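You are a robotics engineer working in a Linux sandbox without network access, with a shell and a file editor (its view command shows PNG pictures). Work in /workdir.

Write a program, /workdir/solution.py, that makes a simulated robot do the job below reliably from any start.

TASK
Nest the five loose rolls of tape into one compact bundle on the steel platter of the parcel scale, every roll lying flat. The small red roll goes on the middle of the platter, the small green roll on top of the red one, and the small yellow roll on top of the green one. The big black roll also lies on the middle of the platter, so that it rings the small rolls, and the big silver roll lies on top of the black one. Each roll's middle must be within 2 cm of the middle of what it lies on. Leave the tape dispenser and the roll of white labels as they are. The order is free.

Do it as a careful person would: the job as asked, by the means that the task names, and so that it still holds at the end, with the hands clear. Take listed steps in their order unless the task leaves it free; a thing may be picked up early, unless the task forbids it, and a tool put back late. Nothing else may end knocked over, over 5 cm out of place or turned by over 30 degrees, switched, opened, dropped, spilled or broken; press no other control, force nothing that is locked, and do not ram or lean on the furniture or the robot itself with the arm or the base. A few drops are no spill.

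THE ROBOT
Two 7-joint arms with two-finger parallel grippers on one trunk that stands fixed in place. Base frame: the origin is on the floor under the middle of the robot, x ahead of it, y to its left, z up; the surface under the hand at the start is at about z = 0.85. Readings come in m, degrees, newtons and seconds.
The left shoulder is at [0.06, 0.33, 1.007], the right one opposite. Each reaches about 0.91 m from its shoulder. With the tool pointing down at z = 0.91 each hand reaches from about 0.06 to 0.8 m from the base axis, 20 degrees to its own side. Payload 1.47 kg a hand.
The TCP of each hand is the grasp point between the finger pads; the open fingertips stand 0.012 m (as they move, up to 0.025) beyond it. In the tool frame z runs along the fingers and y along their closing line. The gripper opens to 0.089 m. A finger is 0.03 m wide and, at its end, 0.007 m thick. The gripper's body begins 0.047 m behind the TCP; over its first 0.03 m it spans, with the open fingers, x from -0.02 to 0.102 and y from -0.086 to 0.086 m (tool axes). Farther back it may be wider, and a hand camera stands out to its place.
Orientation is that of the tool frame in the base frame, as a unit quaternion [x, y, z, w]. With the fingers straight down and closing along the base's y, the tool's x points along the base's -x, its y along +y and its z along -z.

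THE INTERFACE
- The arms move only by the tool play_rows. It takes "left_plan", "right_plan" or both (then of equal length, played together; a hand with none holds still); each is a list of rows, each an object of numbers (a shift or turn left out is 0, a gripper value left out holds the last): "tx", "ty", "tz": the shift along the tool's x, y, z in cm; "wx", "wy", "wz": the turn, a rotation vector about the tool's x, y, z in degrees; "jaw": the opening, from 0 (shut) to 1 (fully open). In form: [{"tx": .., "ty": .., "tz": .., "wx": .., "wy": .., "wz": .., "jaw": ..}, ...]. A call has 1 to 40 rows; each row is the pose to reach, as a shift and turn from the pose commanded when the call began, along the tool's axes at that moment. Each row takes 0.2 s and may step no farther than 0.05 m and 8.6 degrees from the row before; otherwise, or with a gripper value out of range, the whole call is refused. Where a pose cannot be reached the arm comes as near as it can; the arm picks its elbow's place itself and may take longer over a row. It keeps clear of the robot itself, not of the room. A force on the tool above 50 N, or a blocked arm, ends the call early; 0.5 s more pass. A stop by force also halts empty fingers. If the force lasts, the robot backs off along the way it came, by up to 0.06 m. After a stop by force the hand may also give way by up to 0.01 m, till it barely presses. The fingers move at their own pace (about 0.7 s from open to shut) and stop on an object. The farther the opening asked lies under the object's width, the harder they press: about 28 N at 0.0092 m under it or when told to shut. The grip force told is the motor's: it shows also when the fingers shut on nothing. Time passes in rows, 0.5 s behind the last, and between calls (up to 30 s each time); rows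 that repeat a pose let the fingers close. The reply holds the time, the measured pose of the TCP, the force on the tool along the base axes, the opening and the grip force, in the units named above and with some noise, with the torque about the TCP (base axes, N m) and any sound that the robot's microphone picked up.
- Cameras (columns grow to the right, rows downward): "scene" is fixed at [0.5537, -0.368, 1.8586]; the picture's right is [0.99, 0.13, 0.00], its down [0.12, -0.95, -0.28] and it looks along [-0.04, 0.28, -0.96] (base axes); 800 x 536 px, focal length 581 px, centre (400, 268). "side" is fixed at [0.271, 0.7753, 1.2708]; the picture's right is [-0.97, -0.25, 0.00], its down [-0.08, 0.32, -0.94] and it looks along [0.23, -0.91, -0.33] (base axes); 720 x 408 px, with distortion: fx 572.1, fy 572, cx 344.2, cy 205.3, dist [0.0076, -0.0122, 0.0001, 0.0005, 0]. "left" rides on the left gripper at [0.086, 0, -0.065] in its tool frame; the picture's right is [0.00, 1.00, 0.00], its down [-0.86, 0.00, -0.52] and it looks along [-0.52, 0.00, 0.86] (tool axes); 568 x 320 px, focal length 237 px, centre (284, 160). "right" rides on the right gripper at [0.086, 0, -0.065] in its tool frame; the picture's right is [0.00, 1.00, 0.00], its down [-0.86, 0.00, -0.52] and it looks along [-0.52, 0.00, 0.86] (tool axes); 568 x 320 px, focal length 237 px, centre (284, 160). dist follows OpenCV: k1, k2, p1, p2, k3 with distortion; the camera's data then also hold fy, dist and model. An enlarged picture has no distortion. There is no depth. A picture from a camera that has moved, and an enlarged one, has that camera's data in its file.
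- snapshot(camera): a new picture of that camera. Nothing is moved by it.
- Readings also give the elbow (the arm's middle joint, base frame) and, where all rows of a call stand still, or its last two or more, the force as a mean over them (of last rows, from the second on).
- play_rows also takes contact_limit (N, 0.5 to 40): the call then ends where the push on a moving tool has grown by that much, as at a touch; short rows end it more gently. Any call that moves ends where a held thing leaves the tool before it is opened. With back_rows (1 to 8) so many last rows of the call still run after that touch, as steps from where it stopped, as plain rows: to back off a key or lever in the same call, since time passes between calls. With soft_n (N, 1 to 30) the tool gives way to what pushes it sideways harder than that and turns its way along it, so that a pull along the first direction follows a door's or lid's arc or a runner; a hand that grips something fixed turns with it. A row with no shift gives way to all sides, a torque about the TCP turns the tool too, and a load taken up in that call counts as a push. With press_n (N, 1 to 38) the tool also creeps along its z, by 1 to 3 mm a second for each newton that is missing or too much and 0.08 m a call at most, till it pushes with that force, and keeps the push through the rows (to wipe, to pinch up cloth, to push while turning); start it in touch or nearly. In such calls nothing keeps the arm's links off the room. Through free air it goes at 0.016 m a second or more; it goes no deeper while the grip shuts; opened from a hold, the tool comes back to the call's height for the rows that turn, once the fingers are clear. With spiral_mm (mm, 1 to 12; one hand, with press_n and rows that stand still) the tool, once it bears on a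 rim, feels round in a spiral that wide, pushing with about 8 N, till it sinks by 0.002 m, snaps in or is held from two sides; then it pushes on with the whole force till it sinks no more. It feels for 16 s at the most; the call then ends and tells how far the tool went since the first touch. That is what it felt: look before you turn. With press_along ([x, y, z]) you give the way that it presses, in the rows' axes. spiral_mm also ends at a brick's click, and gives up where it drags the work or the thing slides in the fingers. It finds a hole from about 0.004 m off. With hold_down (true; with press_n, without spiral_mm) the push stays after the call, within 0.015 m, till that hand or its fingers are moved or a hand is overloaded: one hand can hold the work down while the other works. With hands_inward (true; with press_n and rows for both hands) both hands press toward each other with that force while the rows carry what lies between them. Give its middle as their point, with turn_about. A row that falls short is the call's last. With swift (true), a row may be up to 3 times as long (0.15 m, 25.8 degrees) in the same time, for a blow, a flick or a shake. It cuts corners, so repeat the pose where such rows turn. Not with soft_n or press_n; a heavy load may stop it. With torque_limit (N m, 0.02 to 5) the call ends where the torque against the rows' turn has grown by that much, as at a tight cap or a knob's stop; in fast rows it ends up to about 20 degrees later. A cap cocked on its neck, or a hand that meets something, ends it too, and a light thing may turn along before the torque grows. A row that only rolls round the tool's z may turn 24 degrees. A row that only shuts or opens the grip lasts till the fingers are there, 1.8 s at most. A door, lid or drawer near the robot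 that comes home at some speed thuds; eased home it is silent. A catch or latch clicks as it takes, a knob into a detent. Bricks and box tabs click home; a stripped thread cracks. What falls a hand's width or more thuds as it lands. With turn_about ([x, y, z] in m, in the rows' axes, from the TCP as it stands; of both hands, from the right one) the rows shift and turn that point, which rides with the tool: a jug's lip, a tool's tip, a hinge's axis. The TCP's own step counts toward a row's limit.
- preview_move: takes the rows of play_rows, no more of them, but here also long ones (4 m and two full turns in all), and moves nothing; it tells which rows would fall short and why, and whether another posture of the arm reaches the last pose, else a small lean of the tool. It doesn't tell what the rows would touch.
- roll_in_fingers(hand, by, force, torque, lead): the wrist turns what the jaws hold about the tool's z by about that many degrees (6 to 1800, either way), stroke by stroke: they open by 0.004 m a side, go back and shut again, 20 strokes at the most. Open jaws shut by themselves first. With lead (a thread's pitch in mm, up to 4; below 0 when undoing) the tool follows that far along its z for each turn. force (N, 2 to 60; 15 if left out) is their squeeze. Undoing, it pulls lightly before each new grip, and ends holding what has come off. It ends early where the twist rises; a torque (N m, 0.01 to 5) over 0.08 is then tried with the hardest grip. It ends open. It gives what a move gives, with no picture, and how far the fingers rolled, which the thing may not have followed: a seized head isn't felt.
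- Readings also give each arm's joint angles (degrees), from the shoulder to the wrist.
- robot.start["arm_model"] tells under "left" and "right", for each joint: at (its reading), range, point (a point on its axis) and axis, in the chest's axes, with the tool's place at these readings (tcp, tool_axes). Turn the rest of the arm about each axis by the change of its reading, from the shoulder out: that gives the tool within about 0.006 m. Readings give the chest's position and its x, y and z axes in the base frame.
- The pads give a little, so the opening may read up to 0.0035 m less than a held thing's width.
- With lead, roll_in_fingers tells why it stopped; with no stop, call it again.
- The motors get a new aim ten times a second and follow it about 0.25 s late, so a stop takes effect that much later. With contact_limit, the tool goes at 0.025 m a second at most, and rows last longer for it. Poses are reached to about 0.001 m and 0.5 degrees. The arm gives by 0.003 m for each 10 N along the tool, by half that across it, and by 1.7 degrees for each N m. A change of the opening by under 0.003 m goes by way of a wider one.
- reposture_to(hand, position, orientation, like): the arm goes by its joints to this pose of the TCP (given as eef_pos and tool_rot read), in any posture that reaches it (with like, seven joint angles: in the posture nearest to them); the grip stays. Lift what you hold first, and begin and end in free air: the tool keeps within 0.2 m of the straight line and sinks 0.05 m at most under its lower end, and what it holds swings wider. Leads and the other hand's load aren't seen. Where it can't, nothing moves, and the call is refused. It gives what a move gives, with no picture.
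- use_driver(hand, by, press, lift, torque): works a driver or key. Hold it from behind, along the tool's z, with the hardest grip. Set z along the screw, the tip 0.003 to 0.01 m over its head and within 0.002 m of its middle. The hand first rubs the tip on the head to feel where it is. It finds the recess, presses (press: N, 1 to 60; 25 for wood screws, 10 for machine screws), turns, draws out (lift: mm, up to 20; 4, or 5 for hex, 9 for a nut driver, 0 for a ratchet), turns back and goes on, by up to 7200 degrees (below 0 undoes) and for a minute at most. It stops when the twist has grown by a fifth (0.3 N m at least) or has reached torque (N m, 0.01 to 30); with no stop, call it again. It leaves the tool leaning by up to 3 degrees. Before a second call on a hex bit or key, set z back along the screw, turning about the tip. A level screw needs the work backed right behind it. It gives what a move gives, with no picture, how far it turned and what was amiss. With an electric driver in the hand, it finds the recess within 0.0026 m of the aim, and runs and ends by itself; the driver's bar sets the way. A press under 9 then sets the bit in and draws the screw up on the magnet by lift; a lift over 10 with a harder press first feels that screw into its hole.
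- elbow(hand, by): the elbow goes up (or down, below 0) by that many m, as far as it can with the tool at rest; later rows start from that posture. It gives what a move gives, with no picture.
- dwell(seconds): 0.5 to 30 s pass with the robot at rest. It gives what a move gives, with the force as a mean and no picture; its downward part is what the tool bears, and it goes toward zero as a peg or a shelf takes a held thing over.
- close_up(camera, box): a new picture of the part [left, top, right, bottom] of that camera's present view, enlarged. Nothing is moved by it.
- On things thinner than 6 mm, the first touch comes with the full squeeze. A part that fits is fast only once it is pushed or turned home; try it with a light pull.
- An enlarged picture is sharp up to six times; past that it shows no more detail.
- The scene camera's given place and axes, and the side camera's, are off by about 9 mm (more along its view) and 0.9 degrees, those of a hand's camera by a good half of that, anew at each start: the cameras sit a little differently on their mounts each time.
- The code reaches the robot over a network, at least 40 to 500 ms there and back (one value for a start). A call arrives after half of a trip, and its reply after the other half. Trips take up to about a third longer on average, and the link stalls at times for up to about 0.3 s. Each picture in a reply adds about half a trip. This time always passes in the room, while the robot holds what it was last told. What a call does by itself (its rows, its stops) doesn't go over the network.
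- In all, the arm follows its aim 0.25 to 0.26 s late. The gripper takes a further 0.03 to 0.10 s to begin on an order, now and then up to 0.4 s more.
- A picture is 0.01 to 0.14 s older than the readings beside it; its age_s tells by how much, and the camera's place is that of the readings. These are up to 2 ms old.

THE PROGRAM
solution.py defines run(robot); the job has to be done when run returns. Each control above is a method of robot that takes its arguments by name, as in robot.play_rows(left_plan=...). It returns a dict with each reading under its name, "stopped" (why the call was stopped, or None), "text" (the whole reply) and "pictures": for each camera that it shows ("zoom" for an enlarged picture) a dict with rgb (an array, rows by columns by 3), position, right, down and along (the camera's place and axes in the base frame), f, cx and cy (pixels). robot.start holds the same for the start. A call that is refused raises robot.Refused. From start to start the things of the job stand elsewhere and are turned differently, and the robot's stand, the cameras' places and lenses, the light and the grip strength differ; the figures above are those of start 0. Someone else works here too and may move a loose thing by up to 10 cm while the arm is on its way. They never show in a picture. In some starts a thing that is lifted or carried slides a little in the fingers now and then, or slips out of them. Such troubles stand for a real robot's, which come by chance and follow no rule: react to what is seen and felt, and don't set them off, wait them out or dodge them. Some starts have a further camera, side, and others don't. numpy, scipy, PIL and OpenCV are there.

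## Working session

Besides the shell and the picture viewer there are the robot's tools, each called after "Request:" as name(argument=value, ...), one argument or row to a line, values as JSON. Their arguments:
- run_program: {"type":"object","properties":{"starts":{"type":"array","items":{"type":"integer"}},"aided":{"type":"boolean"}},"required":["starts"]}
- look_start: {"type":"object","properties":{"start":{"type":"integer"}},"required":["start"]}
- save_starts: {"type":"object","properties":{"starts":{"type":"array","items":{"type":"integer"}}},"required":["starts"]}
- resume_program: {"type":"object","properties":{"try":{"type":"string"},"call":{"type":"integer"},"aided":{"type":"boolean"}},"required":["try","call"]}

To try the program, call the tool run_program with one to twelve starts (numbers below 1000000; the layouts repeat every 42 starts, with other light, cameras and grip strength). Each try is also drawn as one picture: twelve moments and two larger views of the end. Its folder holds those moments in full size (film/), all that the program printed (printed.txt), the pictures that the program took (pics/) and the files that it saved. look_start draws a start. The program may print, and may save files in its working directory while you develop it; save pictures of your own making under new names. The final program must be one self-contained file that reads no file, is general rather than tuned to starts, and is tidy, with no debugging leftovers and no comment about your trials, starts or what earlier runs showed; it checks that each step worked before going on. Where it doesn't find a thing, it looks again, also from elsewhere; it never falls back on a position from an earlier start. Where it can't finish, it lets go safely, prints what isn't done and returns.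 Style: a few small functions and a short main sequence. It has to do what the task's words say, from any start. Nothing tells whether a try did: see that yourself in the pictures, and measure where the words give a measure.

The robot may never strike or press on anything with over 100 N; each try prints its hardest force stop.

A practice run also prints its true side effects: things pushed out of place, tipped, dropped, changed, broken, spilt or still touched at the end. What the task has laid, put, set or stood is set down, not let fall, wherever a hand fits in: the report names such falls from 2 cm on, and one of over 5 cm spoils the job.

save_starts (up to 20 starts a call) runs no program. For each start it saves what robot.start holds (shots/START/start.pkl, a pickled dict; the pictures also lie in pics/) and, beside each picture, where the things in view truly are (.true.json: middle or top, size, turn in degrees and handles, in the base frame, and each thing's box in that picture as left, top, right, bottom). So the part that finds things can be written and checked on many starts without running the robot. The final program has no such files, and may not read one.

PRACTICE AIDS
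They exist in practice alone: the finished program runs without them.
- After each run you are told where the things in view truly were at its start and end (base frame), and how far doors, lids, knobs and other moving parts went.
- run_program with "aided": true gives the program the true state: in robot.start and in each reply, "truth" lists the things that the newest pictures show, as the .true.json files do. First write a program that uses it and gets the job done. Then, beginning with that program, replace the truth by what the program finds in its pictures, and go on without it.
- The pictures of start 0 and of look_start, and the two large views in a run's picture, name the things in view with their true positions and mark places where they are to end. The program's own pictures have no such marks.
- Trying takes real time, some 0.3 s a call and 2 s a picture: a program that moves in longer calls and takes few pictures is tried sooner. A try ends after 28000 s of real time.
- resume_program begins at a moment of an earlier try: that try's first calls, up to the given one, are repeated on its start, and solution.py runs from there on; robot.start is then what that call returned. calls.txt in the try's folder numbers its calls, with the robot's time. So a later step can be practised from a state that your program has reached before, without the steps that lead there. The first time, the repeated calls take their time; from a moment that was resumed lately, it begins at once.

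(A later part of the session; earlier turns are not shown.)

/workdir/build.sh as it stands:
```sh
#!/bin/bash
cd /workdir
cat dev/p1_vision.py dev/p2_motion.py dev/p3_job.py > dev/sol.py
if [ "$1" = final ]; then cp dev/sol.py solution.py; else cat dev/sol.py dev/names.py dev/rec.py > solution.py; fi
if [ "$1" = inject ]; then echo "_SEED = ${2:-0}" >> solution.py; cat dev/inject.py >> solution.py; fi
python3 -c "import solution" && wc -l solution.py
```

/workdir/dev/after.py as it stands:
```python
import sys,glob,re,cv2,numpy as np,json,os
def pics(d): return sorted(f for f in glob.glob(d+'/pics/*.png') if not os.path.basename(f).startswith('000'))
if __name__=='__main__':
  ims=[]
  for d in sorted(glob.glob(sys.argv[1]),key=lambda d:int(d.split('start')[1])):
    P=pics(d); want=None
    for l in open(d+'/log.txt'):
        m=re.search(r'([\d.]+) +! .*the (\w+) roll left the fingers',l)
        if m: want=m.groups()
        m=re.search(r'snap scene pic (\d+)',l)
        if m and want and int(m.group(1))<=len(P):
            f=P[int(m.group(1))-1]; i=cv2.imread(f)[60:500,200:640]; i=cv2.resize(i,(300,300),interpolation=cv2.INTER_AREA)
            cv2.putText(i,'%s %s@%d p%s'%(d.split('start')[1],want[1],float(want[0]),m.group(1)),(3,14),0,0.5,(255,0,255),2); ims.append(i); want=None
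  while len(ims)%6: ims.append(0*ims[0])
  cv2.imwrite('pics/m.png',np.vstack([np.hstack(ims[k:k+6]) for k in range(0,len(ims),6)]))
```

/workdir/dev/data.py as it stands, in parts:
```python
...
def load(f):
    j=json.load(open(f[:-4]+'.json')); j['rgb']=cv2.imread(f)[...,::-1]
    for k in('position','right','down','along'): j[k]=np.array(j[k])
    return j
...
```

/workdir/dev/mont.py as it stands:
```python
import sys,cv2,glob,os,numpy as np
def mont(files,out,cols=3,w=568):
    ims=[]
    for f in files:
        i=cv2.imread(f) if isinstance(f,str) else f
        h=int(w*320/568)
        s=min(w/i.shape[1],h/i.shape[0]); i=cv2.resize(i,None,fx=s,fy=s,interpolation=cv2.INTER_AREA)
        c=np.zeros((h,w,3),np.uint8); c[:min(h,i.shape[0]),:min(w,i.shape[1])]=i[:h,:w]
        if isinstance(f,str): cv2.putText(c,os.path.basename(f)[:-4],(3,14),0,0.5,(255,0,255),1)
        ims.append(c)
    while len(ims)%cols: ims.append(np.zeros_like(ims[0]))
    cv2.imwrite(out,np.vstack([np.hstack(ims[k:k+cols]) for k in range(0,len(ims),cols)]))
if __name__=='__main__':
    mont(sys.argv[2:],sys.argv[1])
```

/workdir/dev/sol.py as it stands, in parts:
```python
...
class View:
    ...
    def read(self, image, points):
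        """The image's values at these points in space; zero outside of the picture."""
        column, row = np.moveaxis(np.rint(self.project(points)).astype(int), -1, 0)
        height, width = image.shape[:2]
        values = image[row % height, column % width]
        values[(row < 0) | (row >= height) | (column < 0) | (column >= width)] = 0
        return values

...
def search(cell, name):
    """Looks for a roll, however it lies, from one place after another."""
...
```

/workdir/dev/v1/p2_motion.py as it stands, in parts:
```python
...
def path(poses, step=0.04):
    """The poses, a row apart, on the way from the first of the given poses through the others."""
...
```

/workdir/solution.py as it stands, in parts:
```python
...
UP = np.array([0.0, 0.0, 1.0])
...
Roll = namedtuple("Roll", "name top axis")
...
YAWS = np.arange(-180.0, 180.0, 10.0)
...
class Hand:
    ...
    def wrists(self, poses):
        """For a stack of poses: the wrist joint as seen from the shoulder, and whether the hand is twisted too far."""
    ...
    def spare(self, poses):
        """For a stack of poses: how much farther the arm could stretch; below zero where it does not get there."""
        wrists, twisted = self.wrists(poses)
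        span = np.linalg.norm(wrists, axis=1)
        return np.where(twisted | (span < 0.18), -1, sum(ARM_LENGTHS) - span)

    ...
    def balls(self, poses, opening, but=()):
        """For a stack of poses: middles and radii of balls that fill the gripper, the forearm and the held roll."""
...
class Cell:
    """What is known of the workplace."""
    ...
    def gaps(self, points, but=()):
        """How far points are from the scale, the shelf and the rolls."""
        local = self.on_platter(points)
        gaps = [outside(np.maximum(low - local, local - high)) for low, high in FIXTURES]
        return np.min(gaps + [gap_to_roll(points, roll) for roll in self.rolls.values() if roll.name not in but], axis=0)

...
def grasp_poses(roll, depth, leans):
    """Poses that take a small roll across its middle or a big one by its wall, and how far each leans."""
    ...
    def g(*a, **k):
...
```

View /workdir/pics/m.png

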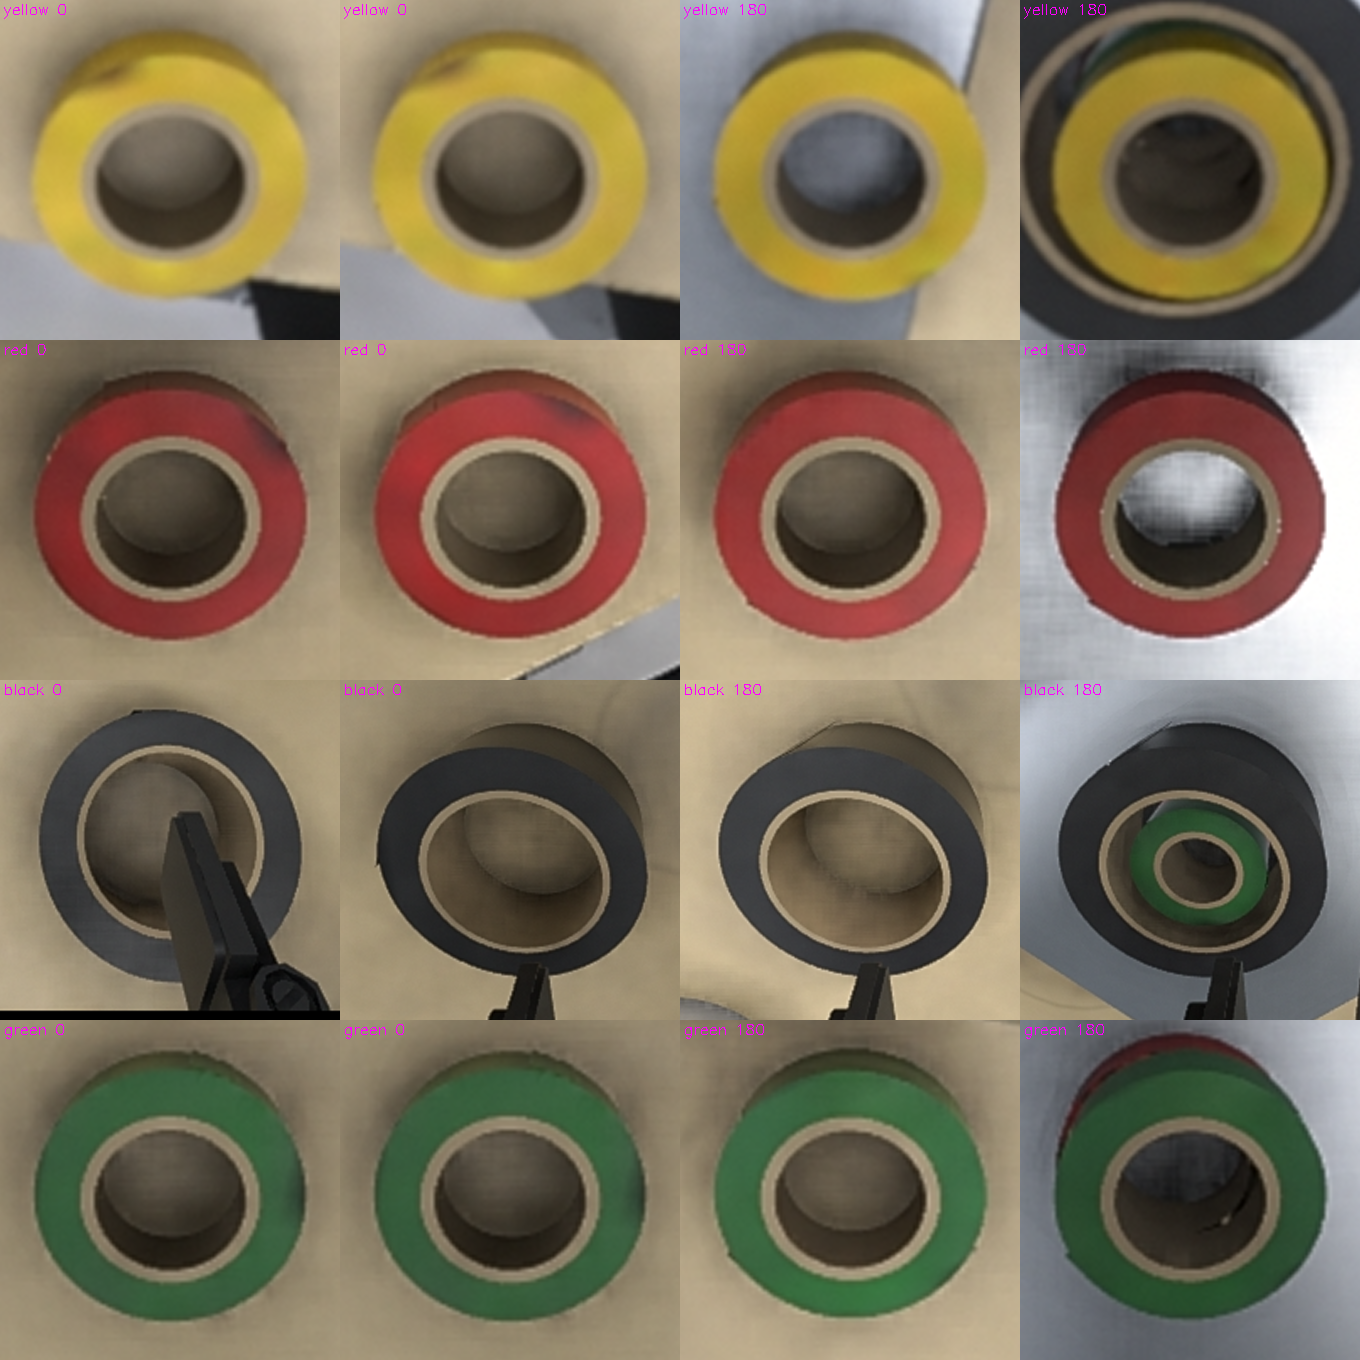

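```bash
cd /workdir; grep -v "^ *[0-9.]* *#" runs/008_start58/log.txt | head -20 | cut -c1-200; echo; grep -n "STOP\|REFUSED\|fell short" runs/008_start{48,53,49}/log.txt | grep -v "held thing left" | cut -c1-260; python3 - <<'E'
import sys; sys.path.insert(0,'dev')
from after import pics
from mont import mont
a=pics('runs/008_start58'); b=pics('runs/008_start61')
mont([a[0],b[-1]],'pics/m.png',cols=2,w=800)
E
```

```text
   6.1 > take_stock 
   6.1   > measure_platter 
   6.1     < spot_platter  = ([0.53, -0.22, 0.0], 0.9500) cpu 0.1
  17.8     < fit_platter  = ([0.508, -0.266, 0.0146], [0.0034, 0.0081, -0.0006, -0.0211, -0.0012, 0.0202], 0.6472) cpu 0.5
  17.8   < measure_platter  = None cpu 0.8
  21.8   < spot_on_bench red = red([0.3321, -0.3652, 0.869] tilt 0.0 err [9.1, -0.2, 0.5] ttilt 0) cpu 0.3
  21.8   < spot_on_bench green = green([0.361, 0.1992, 0.869] tilt 0.0 err [12.0, 13.2, 0.5] ttilt 0) cpu 0.3
  21.8   < spot_on_bench black = black([0.7784, 0.083, 0.898] tilt 0.0 err [23.4, 12.0, 0.0] ttilt 0) cpu 0.4
  21.8   < spot_on_bench yellow = yellow([0.2508, -0.0468, 0.869] tilt 0.0 err [8.8, 5.2, 0.5] ttilt 0) cpu 0.3
  21.8   < spot_on_bench silver = silver([0.5769, 0.3135, 0.898] tilt 0.0 err [18.9, 19.5, 0.0] ttilt 0) cpu 0.5
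  21.8   < map_bench  = None cpu 0.2
  21.8 < take_stock  = None cpu 2.8
  21.8 ! next_grasp Trouble no hand can take the red roll
  21.8 > withdraw 
  26.0 < withdraw  = None cpu 0.0
  26.0 > take_stock 
  26.0   < spot_on_bench red = red([0.3321, -0.3652, 0.869] tilt 0.0 err [9.1, -0.2, 0.5] ttilt 0) cpu 0.3
  26.0   < spot_on_bench green = green([0.3609, 0.1992, 0.869] tilt 0.0 err [11.9, 13.2, 0.5] ttilt 0) cpu 0.2
  26.0   < spot_on_bench black = black([0.7784, 0.083, 0.898] tilt 0.0 err [23.4, 12.0, 0.0] ttilt 0) cpu 0.3
  26.0   < spot_on_bench yellow = yellow([0.2509, -0.0468, 0.869] tilt 0.0 err [8.9, 5.2, 0.5] ttilt 0) cpu 0.3

runs/008_start48/log.txt:46:  46.4     #24 play_rows right 1 cl P([0.6127, -0.1696, 0.9376] lean 12 yaw 0) w 0.0619 F [0.1, -0.4, 1.1] J [-98, -47, 96, 105, 52, 64, -16] ez 1.2 STOP  the force on the tool changed by as much as  
runs/008_start48/log.txt:101:  89.8   #49 play_rows right 1 cl P([0.4644, 0.0986, 0.8848] lean 12 yaw -70) w 0.0838 F [0.4, -0.7, 2.4] J [-84, -55, 110, 85, 40, 77, 95] ez 1.16 STOP  the force on the tool changed by as much as  
runs/008_start48/log.txt:141: 114.4     #69 play_rows right 1 cl P([0.6104, -0.1704, 0.9563] lean 12 yaw -40) w 0.0616 F [0.3, -0.3, 1.6] J [-101, -38, 105, 100, 31, 62, 38] ez 1.23 STOP  the force on the tool changed by as much as  
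runs/008_start48/log.txt:407: 327.2     #197 play_rows left 1 cl P([0.4966, 0.1352, 0.9085] lean 0 yaw -0) w 0.0221 F [-0.4, 0.2, -2.1] J [-11, 7, 36, 120, -5, 55, 28] ez 1.29 STOP  the force on the tool changed by as much as  
runs/008_start48/log.txt:486: 411.0   #232 play_rows right 8  P([0.5825, 0.0675, 0.9772] lean 3 yaw 69) w 0.0 F [0.5, 0.9, -0.2] J [8, 52, 61, 59, -47, 89, -12] ez 1.17 STOP  the force on the tool passed its limit at 50 
runs/008_start48/log.txt:619: 525.3     #289 play_rows right 1 cl P([0.6403, -0.1386, 1.0084] lean 0 yaw -40) w 0.0217 F [-0.3, 0.5, -2.4] J [-124, -42, 118, 71, 36, 87, 39] ez 1.21 STOP  the force on the tool changed by as much as  
runs/008_start53/log.txt:38:  38.5 ! pick_up Trouble the right hand fell short
runs/008_start53/log.txt:113:  93.9     #55 play_rows right 1 cl P([0.61, -0.219, 0.9443] lean 14 yaw 90) w 0.0599 F [-0.7, -0.3, 0.2] J [-22, 20, 33, 100, 3, 61, -82] ez 1.27 STOP  the force on the tool changed by as much as  
runs/008_start53/log.txt:186: 154.0     #90 play_rows left 1 cl P([0.5392, 0.0179, 0.8776] lean 12 yaw -29) w 0.0621 F [-0.1, -0.5, -0.9] J [-87, -40, 110, 110, 51, 52, -29] ez 1.22 STOP  the force on the tool changed by as much as  
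runs/008_start53/log.txt:242: 189.3     #116 play_rows right 1 cl P([0.6118, -0.2206, 0.9565] lean 12 yaw -70) w 0.0617 F [-0.8, 0.3, 0.8] J [-109, -37, 109, 97, 25, 68, 66] ez 1.23 STOP  the force on the tool changed by as much as  
runs/008_start53/log.txt:393: 310.1     #188 play_rows right 1 cl P([0.5803, -0.2552, 0.9786] lean 0 yaw -40) w 0.0206 F [0.0, 0.9, -3.2] J [-113, -22, 112, 102, 21, 70, 33] ez 1.27 STOP  the force on the tool changed by as much as  
runs/008_start53/log.txt:507: 384.7     #242 play_rows left 1 cl P([0.4365, 0.1722, 0.9043] lean 1 yaw 0) w 0.0207 F [0.4, 0.0, -1.7] J [-17, -10, 39, 137, 8, 50, 16] ez 1.3 STOP  the force on the tool changed by as much as  
runs/008_start53/log.txt:645: 522.9     #306 play_rows right 1 cl P([0.5803, -0.2561, 1.013] lean 0 yaw -40) w 0.0219 F [0.0, 0.8, -2.1] J [-111, -23, 108, 98, 23, 76, 32] ez 1.27 STOP  the force on the tool changed by as much as  
runs/008_start49/log.txt:47:  45.1     #25 play_rows right 1 cl P([0.6108, -0.2717, 0.937] lean 12 yaw 0) w 0.062 F [0.6, 0.7, 1.5] J [-111, -23, 110, 113, 29, 49, -14] ez 1.27 STOP  the force on the tool changed by as much as  
runs/008_start49/log.txt:126: 108.0     #62 play_rows left 1 cl P([0.4828, -0.0314, 0.875] lean 9 yaw -20) w 0.062 F [0.6, -0.3, 0.3] J [-75, -45, 105, 111, 51, 56, -11] ez 1.2 STOP  the force on the tool changed by as much as  
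runs/008_start49/log.txt:182: 142.5     #88 play_rows right 1 cl P([0.6099, -0.2729, 0.9564] lean 12 yaw -70) w 0.0607 F [-0.6, 0.3, 0.6] J [-112, -32, 110, 101, 22, 64, 62] ez 1.24 STOP  the force on the tool changed by as much as  
runs/008_start49/log.txt:216: 171.5     #107 play_rows left 1 cl P([0.4465, 0.2437, 0.9087] lean 20 yaw -0) w 0.0224 F [0.6, -0.3, 0.8] J [-20, -26, 37, 154, 19, 29, 1] ez 1.29 STOP  the force on the tool changed by as much as  
runs/008_start49/log.txt:368: 277.5     #183 play_rows left 1 cl P([0.483, 0.1433, 0.9028] lean 0 yaw 0) w 0.0218 F [0.4, -0.2, -3.5] J [-17, 4, 41, 124, -4, 53, 27] ez 1.3 STOP  the force on the tool changed by as much as  
runs/008_start49/log.txt:503: 434.0     #244 play_rows left 1 cl P([0.5706, 0.0295, 0.9014] lean 22 yaw -19) w 0.0223 F [-0.2, -0.4, -1.2] J [17, 15, 15, 117, -16, 27, 24] ez 1.28 STOP  the force on the tool changed by as much as  
runs/008_start49/log.txt:582: 509.3     #282 play_rows right 1 cl P([0.5822, 0.0435, 0.9068] lean 1 yaw 60) w 0.0217 F [-0.3, 0.2, -2.1] J [2, 50, 55, 72, -40, 77, -5] ez 1.17 STOP  the force on the tool changed by as much as  
runs/008_start49/log.txt:641: 548.0     #309 play_rows right 1 cl P([0.579, -0.3072, 1.0081] lean 0 yaw -40) w 0.0208 F [0.4, -0.7, -2.1] J [-63, 26, 79, 99, -26, 76, 62] ez 1.26 STOP  the force on the tool changed by as much as  
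runs/008_start49/log.txt:654: 557.0   REFUSED reposture_to it found no way there; nothing moved
```

View /workdir/pics/m.png

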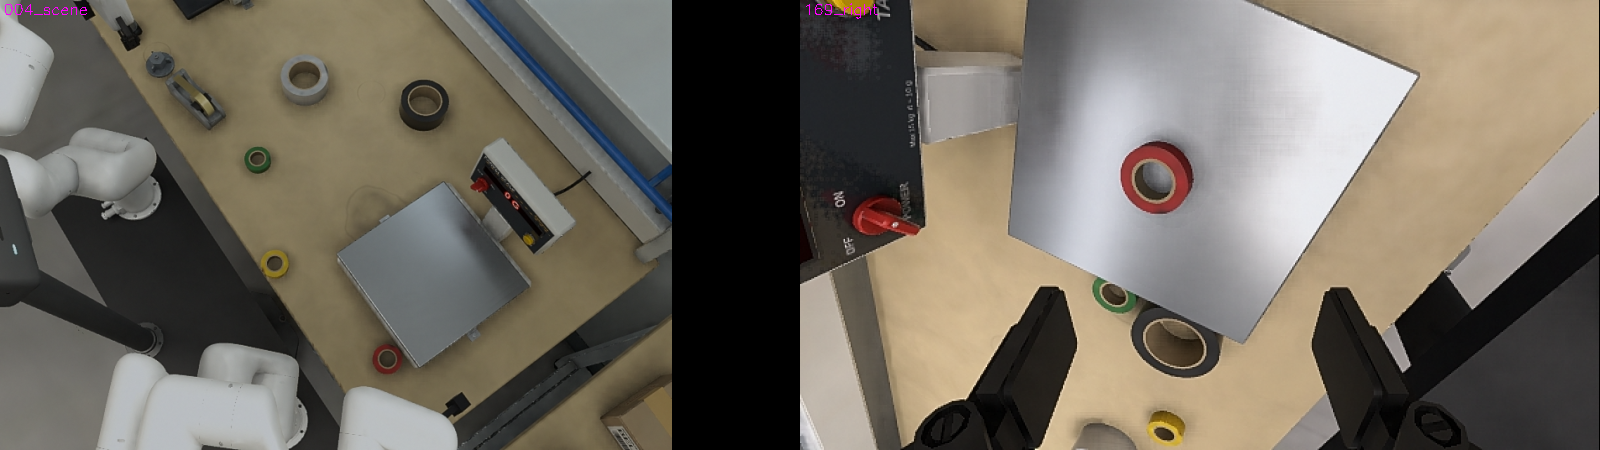

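```bash
cd /workdir; ./build.sh >/dev/null; sed -n 470,490p runs/008_start48/log.txt | cut -c1-210; sed -n 30,40p runs/008_start53/log.txt | cut -c1-200;  grep -n -B3 "stopped on its way" runs/008_start53/log.txt | cut -c1-230 | head; sed -n 648,660p runs/008_start49/log.txt | cut -c1-200; cat > /tmp/t.py <<'E'
import sys,pickle; sys.path.insert(0,'/workdir')
from solution import *
import solution as S
class R: start=pickle.load(open('/workdir/shots/16/start.pkl','rb'))
c=Cell(R); c.platter=np.array([0.508,-0.266,0.0146]); c.right.pose=c.right.rest
roll=Roll('red',np.array([0.3321,-0.3652,0.869]),UP); c.rolls={'red':roll}
for lean in (0,12,22):
    poses,l=grasp_poses(roll,0.013,[lean]); m,r=c.right.balls(poses,0.084,['red']); g=c.gaps(m,['red'])-r; sp=c.right.spare(poses); w,t=c.right.wrists(poses)
    for i in range(0,36):
        if abs(YAWS[i])<=30 or abs(YAWS[i])>=160: print(lean,YAWS[i],round(g[i].min(),4),g[i].argmin(),round(sp[i],3),round(np.linalg.norm(w[i]),3),t[i])
E
python3 /tmp/t.py
```

```text
 387.5 < next_grasp  = (right, silver([0.5778, -0.0758, 0.9805] tilt 35.5 err [-0.0, 0.9, 1.9] ttilt 35), P([0.6186, -0.0838, 1.0008] lean 36 yaw 70), False) cpu 0.1
 387.5 > approach  (right, silver([0.5778, -0.0758, 0.9805] tilt 35.5 err [-0.0, 0.9, 1.9] ttilt 35), P([0.6186, -0.0838, 1.0008] lean 36 yaw 70), False)
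 399.9   #224 play_rows right 6  P([0.6119, -0.0611, 1.0688] lean 36 yaw 70) w 0.0498 F [0.2, -0.8, 0.3] J [23, 49, 45, 41, -65, 116, -29] ez 1.17  
 399.9   #225 snap right pic 59
 399.9   < find_near  = silver([0.5778, -0.0757, 0.9784] tilt 35.4 err [0.1, 1.0, -0.2] ttilt 35) cpu 0.1
 399.9 < approach  = (right, silver([0.5789, -0.0732, 0.9804] tilt 35.4 err [1.2, 3.6, 1.9] ttilt 35), P([0.6198, -0.0812, 1.0008] lean 36 yaw 70), False) cpu 0.2
 399.9 > pick_up  (right, silver([0.5789, -0.0732, 0.9804] tilt 35.4 err [1.2, 3.6, 1.9] ttilt 35), P([0.6198, -0.0812, 1.0008] lean 36 yaw 70), False)
 403.1   #226 play_rows right 2 cl P([0.6138, -0.0664, 1.0222] lean 36 yaw 70) w 0.0498 F [0.7, -0.1, -0.3] J [16, 46, 46, 55, -62, 109, -22] ez 1.19  
 404.7   #227 play_rows right 1 cl P([0.6199, -0.079, 1.004] lean 36 yaw 70) w 0.0498 F [0.2, 0.4, -0.2] J [13, 45, 46, 60, -61, 105, -21] ez 1.19  
 405.7   #228 play_rows right 1 cl P([0.6202, -0.0811, 1.0013] lean 35 yaw 70) w 0.0498 F [-0.4, 0.2, 0.6] J [12, 45, 47, 62, -60, 104, -21] ez 1.19  
 407.1   #229 play_rows right 1  P([0.6205, -0.0812, 1.0013] lean 35 yaw 70) w 0.0216 F [0.2, -0.8, 0.4] J [12, 45, 47, 61, -60, 104, -21] ez 1.19  
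 408.1   #230 play_rows right 1  P([0.6199, -0.0798, 1.0253] lean 35 yaw 70) w 0.0216 F [-0.5, -0.9, -2.4] J [13, 45, 48, 57, -62, 108, -23] ez 1.19  
 408.1   #231 snap right pic 60
 408.1   < find_near  = silver([0.5799, -0.0727, 1.002] tilt 35.9 err [-0.5, 0.7, -0.5] ttilt 36) cpu 0.1
 408.1 < pick_up  = True cpu 0.2
 408.1 > set_aside  right
 411.0   #232 play_rows right 8  P([0.5825, 0.0675, 0.9772] lean 3 yaw 69) w 0.0 F [0.5, 0.9, -0.2] J [8, 52, 61, 59, -47, 89, -12] ez 1.17 STOP  the force on the tool passed its limit at 50 
 411.0 ! set_aside Trouble the silver roll left the fingers
 411.0 > withdraw 
 411.9   #233 reposture_to left 0  P([0.2399, 0.5002, 1.1002] lean 0 yaw -0) w 0.0355 F [0.5, -0.4, 0.1] J [-41, -44, -2, 132, -1, 93, -42] ez 1.25  
 416.9   #234 play_rows right 20  P([0.3006, -0.4046, 1.0849] lean 1 yaw 12) w 0.0 F [-0.1, 0.9, -0.1] J [-121, 68, 145, 131, -35, 109, 19] ez 1.16  
  29.0 < approach  = (right, red([0.6196, -0.0053, 0.869] tilt 0.0 err [-0.4, -1.3, 0.5] ttilt 0), P([0.6203, -0.004, 0.8791] lean 12 yaw 60), True) cpu 0.2
  29.0 > pick_up  (right, red([0.6196, -0.0053, 0.869] tilt 0.0 err [-0.4, -1.3, 0.5] ttilt 0), P([0.6203, -0.004, 0.8791] lean 12 yaw 60), True)
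  31.9   #15 play_rows right 2 cl P([0.6204, -0.0064, 0.9049] lean 12 yaw 60) w 0.084 F [0.0, -0.2, -0.4] J [-4, 38, 43, 88, -23, 54, -18] ez 1.22  
  33.4   #16 play_rows right 1 cl P([0.6201, -0.0031, 0.8846] lean 12 yaw 60) w 0.084 F [0.1, 0.4, -1.0] J [-4, 39, 42, 90, -24, 50, -17] ez 1.21  
  34.3   #17 play_rows right 1 cl P([0.6208, -0.0031, 0.8809] lean 12 yaw 60) w 0.0846 F [-1.0, -0.3, 3.9] J [-4, 39, 42, 90, -24, 50, -17] ez 1.21  
  35.7   #18 play_rows right 1  P([0.6254, -0.0042, 0.8926] lean 13 yaw 60) w 0.0145 F [1.9, -2.6, 17.3] J [-4, 39, 42, 89, -24, 50, -18] ez 1.21  
  37.5   #19 play_rows right 1  P([0.626, -0.0038, 0.8924] lean 13 yaw 60) w 0.0836 F [-0.3, -0.9, -0.5] J [-4, 39, 42, 89, -24, 50, -18] ez 1.21  
  38.5   #20 play_rows right 1  P([0.6148, -0.0045, 0.8892] lean 11 yaw 60) w 0.0836 F [-0.7, -0.7, -0.2] J [-4, 38, 42, 90, -24, 52, -17] ez 1.21  
  38.5 ! pick_up Trouble the right hand fell short
  38.5 > withdraw 
  39.4   #21 reposture_to left 0  P([0.2399, 0.5, 1.0999] lean 0 yaw 0) w 0.089 F [0.1, 1.0, 0.4] J [-41, -44, -2, 132, -1, 93, -42] ez 1.25  
 551.4     < find_near  = silver([0.6098, -0.2726, 1.0042] tilt 0.4 err [0.7, 0.3, 0.2] ttilt 0) cpu 0.1
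 551.4   < let_go  = None cpu 0.1
 551.4 < add_to_bundle  = None cpu 0.8
 551.4 > withdraw 
 552.6   #314 reposture_to left 0  P([0.2402, 0.4999, 1.1001] lean 0 yaw -0) w 0.0358 F [-0.3, -0.8, 0.8] J [-41, -44, -2, 132, -1, 93, -42] ez 1.25  
 557.0   #315 play_rows right 15  P([0.2407, -0.5004, 1.0991] lean 0 yaw 0) w 0.0352 F [0.3, -0.4, 0.5] J [-133, 75, 146, 126, -38, 120, 16] ez 1.12  
 557.0   REFUSED reposture_to it found no way there; nothing moved
 557.0 < withdraw  = None cpu 0.1
 557.0 > take_stock 
 557.0   #316 snap scene pic 81
 561.1   #317 play_rows right 13  P([0.5397, -0.3076, 1.1056] lean 14 yaw -70) w 0.0888 F [0.2, 0.1, -0.4] J [-116, 19, 129, 109, -19, 70, 86] ez 1.3  
 561.1   #318 snap right pic 82
 561.1   < find_near  = silver([0.6095, -0.2735, 1.0045] tilt 0.4 err [0.4, -0.5, 0.5] ttilt 0) cpu 0.1
0 -180.0 0.0116 3 -1.0 0.225 True
0 -170.0 0.0046 14 -1.0 0.225 True
0 -160.0 -0.0035 14 -1.0 0.225 True
0 -30.0 -0.0206 13 0.414 0.235 False
0 -20.0 -0.0156 16 0.414 0.235 False
0 -10.0 -0.0085 16 0.414 0.235 False
0 0.0 -0.0004 16 0.414 0.235 False
0 10.0 -0.0072 5 0.414 0.235 False
0 20.0 -0.0148 5 0.414 0.235 False
0 30.0 -0.0197 2 0.415 0.234 False
0 160.0 -0.0048 3 -1.0 0.225 True
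0 170.0 0.0032 3 -1.0 0.225 True
12 -180.0 0.0057 4 -1.0 0.281 True
12 -170.0 -0.0007 14 -1.0 0.279 True
12 -160.0 -0.0086 14 -1.0 0.276 True
12 -30.0 -0.0182 13 0.465 0.184 False
12 -20.0 -0.0122 13 0.468 0.181 False
12 -10.0 -0.0052 13 -1.0 0.179 False
12 0.0 0.0024 13 -1.0 0.18 False
12 10.0 -0.004 2 0.467 0.182 False
12 20.0 -0.0111 2 0.463 0.186 False
12 30.0 -0.0173 2 0.458 0.191 False
12 160.0 -0.0099 3 -1.0 0.28 True
12 170.0 -0.0021 3 -1.0 0.281 True
22 -180.0 -0.0017 7 -1.0 0.326 True
22 -170.0 -0.0061 18 -1.0 0.323 True
22 -160.0 -0.013 14 -1.0 0.318 True
22 -30.0 -0.0156 13 -1.0 0.142 False
22 -20.0 -0.0093 13 -1.0 0.135 False
22 -10.0 -0.0022 13 -1.0 0.132 False
22 0.0 0.0055 13 -1.0 0.133 False
22 10.0 -0.001 2 -1.0 0.137 False
22 20.0 -0.0082 2 -1.0 0.146 False
22 30.0 -0.0146 2 -1.0 0.157 False
22 160.0 -0.0142 3 -1.0 0.325 True
22 170.0 -0.0066 3 -1.0 0.327 True
```

```bash
cd /workdir; cat > dev/slips2.py <<'E'
import sys,glob,re,pickle,numpy as np
for d in sorted(glob.glob(sys.argv[1]),key=lambda d:(d.split('start')[0],int(d.split('start')[1]))):
    L=open(d+'/log.txt').read().split('\n'); plat=None
    for i,l in enumerate(L):
        if '< fit_platter' in l: plat=eval(re.search(r'\[.*?\]',l).group(0))
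        if re.search(r'> pick_up',l): t0=None; p0=np.array(eval(re.search(r'P\((\[.*?\])',l).group(1))); calls=0
        if re.search(r'#\d+ play_rows',l):
            p=np.array(eval(re.search(r'P\((\[.*?\])',l).group(1))); w=float(re.search(r' w ([\d.]+)',l).group(1))
        if '< pick_up' in l: t0=float(l.split()[0])
        m=re.search(r'^ *([\d.]+) ! (\w+) Trouble the (\w+) roll left the fingers$',l)
        if m:
            nxt=[x for x in L[i:i+60] if re.search(r'= %s\('%m.group(3),x)]
            tt=re.search(r'\((\[.*?\]).*ttilt (\d+)',nxt[0]) if nxt else None
            print(d[5:].ljust(12),m.group(3).ljust(7),m.group(2).ljust(14),'dt %.1f'%(float(m.group(1))-t0 if t0 else 0),'moved %.2f'%np.linalg.norm(p-p0),'at',np.round(p-[*plat[:2],.85],2),'tilt',tt and tt.group(2))
E
python3 dev/slips2.py 'runs/00[678]*'
```

```text
006_start0   silver  set_aside      dt 2.7 moved 0.18 at [-0.01  0.46  0.09] tilt 0
006_start0   silver  set_aside      dt 3.3 moved 0.18 at [-0.07  0.13  0.15] tilt None
006_start0   silver  set_aside      dt 2.8 moved 0.18 at [-0.1   0.23  0.09] tilt None
006_start3   black   set_aside      dt 3.6 moved 0.23 at [-0.06  0.24  0.08] tilt 0
006_start3   silver  add_to_bundle  dt 3.2 moved 0.18 at [-0.02  0.1   0.16] tilt 35
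006_start5   black   add_to_bundle  dt 3.3 moved 0.19 at [-0.04  0.08  0.18] tilt 0
006_start5   silver  add_to_bundle  dt 3.6 moved 0.19 at [-0.04  0.09  0.18] tilt 0
006_start5   silver  add_to_bundle  dt 3.3 moved 0.19 at [-0.04  0.09  0.18] tilt 36
006_start5   black   add_to_bundle  dt 3.4 moved 0.19 at [-0.17  0.27  0.14] tilt None
006_start14  green   set_aside      dt 2.8 moved 0.12 at [-0.22  0.39  0.06] tilt 0
006_start14  yellow  add_to_bundle  dt 1.1 moved 0.03 at [0.   0.   0.16] tilt 0
006_start14  silver  add_to_bundle  dt 2.5 moved 0.16 at [-0.06  0.11  0.15] tilt 0
006_start14  silver  add_to_bundle  dt 2.8 moved 0.17 at [-0.07  0.18  0.18] tilt 0
006_start16  green   add_to_bundle  dt 2.8 moved 0.19 at [-0.11  0.27  0.06] tilt 0
006_start16  green   add_to_bundle  dt 3.1 moved 0.27 at [-0.08  0.16  0.11] tilt 0
006_start16  silver  add_to_bundle  dt 2.2 moved 0.12 at [0.02 0.06 0.19] tilt 31
006_start16  yellow  add_to_bundle  dt 1.3 moved 0.03 at [ 0.01 -0.    0.16] tilt 0
007_start0   black   add_to_bundle  dt 1.2 moved 0.02 at [-0.01  0.33  0.08] tilt 0
007_start0   silver  set_aside      dt 2.8 moved 0.17 at [-0.01  0.37  0.09] tilt 0
007_start3   silver  add_to_bundle  dt 3.7 moved 0.19 at [-0.06  0.13  0.14] tilt 0
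007_start3   silver  add_to_bundle  dt 4.5 moved 0.29 at [0.   0.06 0.19] tilt 0
007_start5   black   set_aside      dt 3.8 moved 0.21 at [-0.11  0.31  0.08] tilt 0
007_start16  red     set_aside      dt 1.2 moved 0.03 at [-0.19 -0.09  0.06] tilt 0
007_start16  black   set_aside      dt 1.3 moved 0.03 at [0.24 0.29 0.08] tilt 0
007_start16  black   set_aside      dt 2.9 moved 0.13 at [0.13 0.23 0.08] tilt 0
008_start46  black   set_aside      dt 2.9 moved 0.14 at [-0.02  0.29  0.1 ] tilt 0
008_start46  black   set_aside      dt 2.8 moved 0.17 at [-0.06  0.3   0.09] tilt 0
008_start46  yellow  pick_up        dt 0.0 moved 0.02 at [-0.22  0.35  0.05] tilt 0
008_start47  black   pick_up        dt 0.0 moved 0.03 at [-0.06  0.23  0.09] tilt 0
008_start47  silver  add_to_bundle  dt 2.7 moved 0.16 at [-0.06  0.13  0.14] tilt 0
008_start48  green   add_to_bundle  dt 3.0 moved 0.20 at [-0.11  0.16  0.11] tilt 0
008_start48  black   add_to_bundle  dt 2.5 moved 0.22 at [-0.02  0.06  0.18] tilt 0
008_start48  silver  set_aside      dt 3.0 moved 0.17 at [-0.01  0.5   0.09] tilt 0
008_start48  silver  set_aside      dt 2.9 moved 0.16 at [-0.03  0.24  0.13] tilt 90
008_start48  silver  set_aside      dt 4.4 moved 0.04 at [-0.12  0.23  0.09] tilt 0
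008_start48  silver  add_to_bundle  dt 1.5 moved 0.02 at [-0.08  0.25  0.08] tilt 0
008_start49  silver  add_to_bundle  dt 2.5 moved 0.16 at [-0.08  0.26  0.08] tilt 0
008_start50  green   add_to_bundle  dt 3.0 moved 0.12 at [-0.04  0.16  0.12] tilt 90
008_start50  green   set_aside      dt 4.5 moved 0.15 at [-0.12  0.27  0.07] tilt 180
008_start50  green   add_to_bundle  dt 2.4 moved 0.12 at [-0.03  0.12  0.12] tilt 180
008_start50  black   set_aside      dt 1.3 moved 0.03 at [0.12 0.44 0.08] tilt 0
008_start53  black   set_aside      dt 2.9 moved 0.23 at [-0.04  0.35  0.08] tilt 0
008_start53  black   set_aside      dt 2.3 moved 0.17 at [-0.03  0.26  0.08] tilt 0
008_start53  black   add_to_bundle  dt 2.5 moved 0.18 at [-0.    0.16  0.14] tilt 0
008_start53  silver  set_aside      dt 2.4 moved 0.05 at [-0.1   0.22  0.08] tilt 0
008_start55  green   set_aside      dt 1.3 moved 0.03 at [ 0.   -0.01  0.13] tilt 0
008_start55  black   set_aside      dt 4.7 moved 0.13 at [-0.17  0.29  0.12] tilt 0
008_start59  yellow  add_to_bundle  dt 3.7 moved 0.26 at [-0.06  0.17  0.12] tilt 0
008_start59  silver  add_to_bundle  dt 3.9 moved 0.41 at [0.01 0.08 0.19] tilt 0
008_start59  silver  add_to_bundle  dt 2.7 moved 0.15 at [-0.01  0.12  0.15] tilt 0
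008_start61  red     add_to_bundle  dt 2.4 moved 0.14 at [-0.1   0.07  0.12] tilt 0
```

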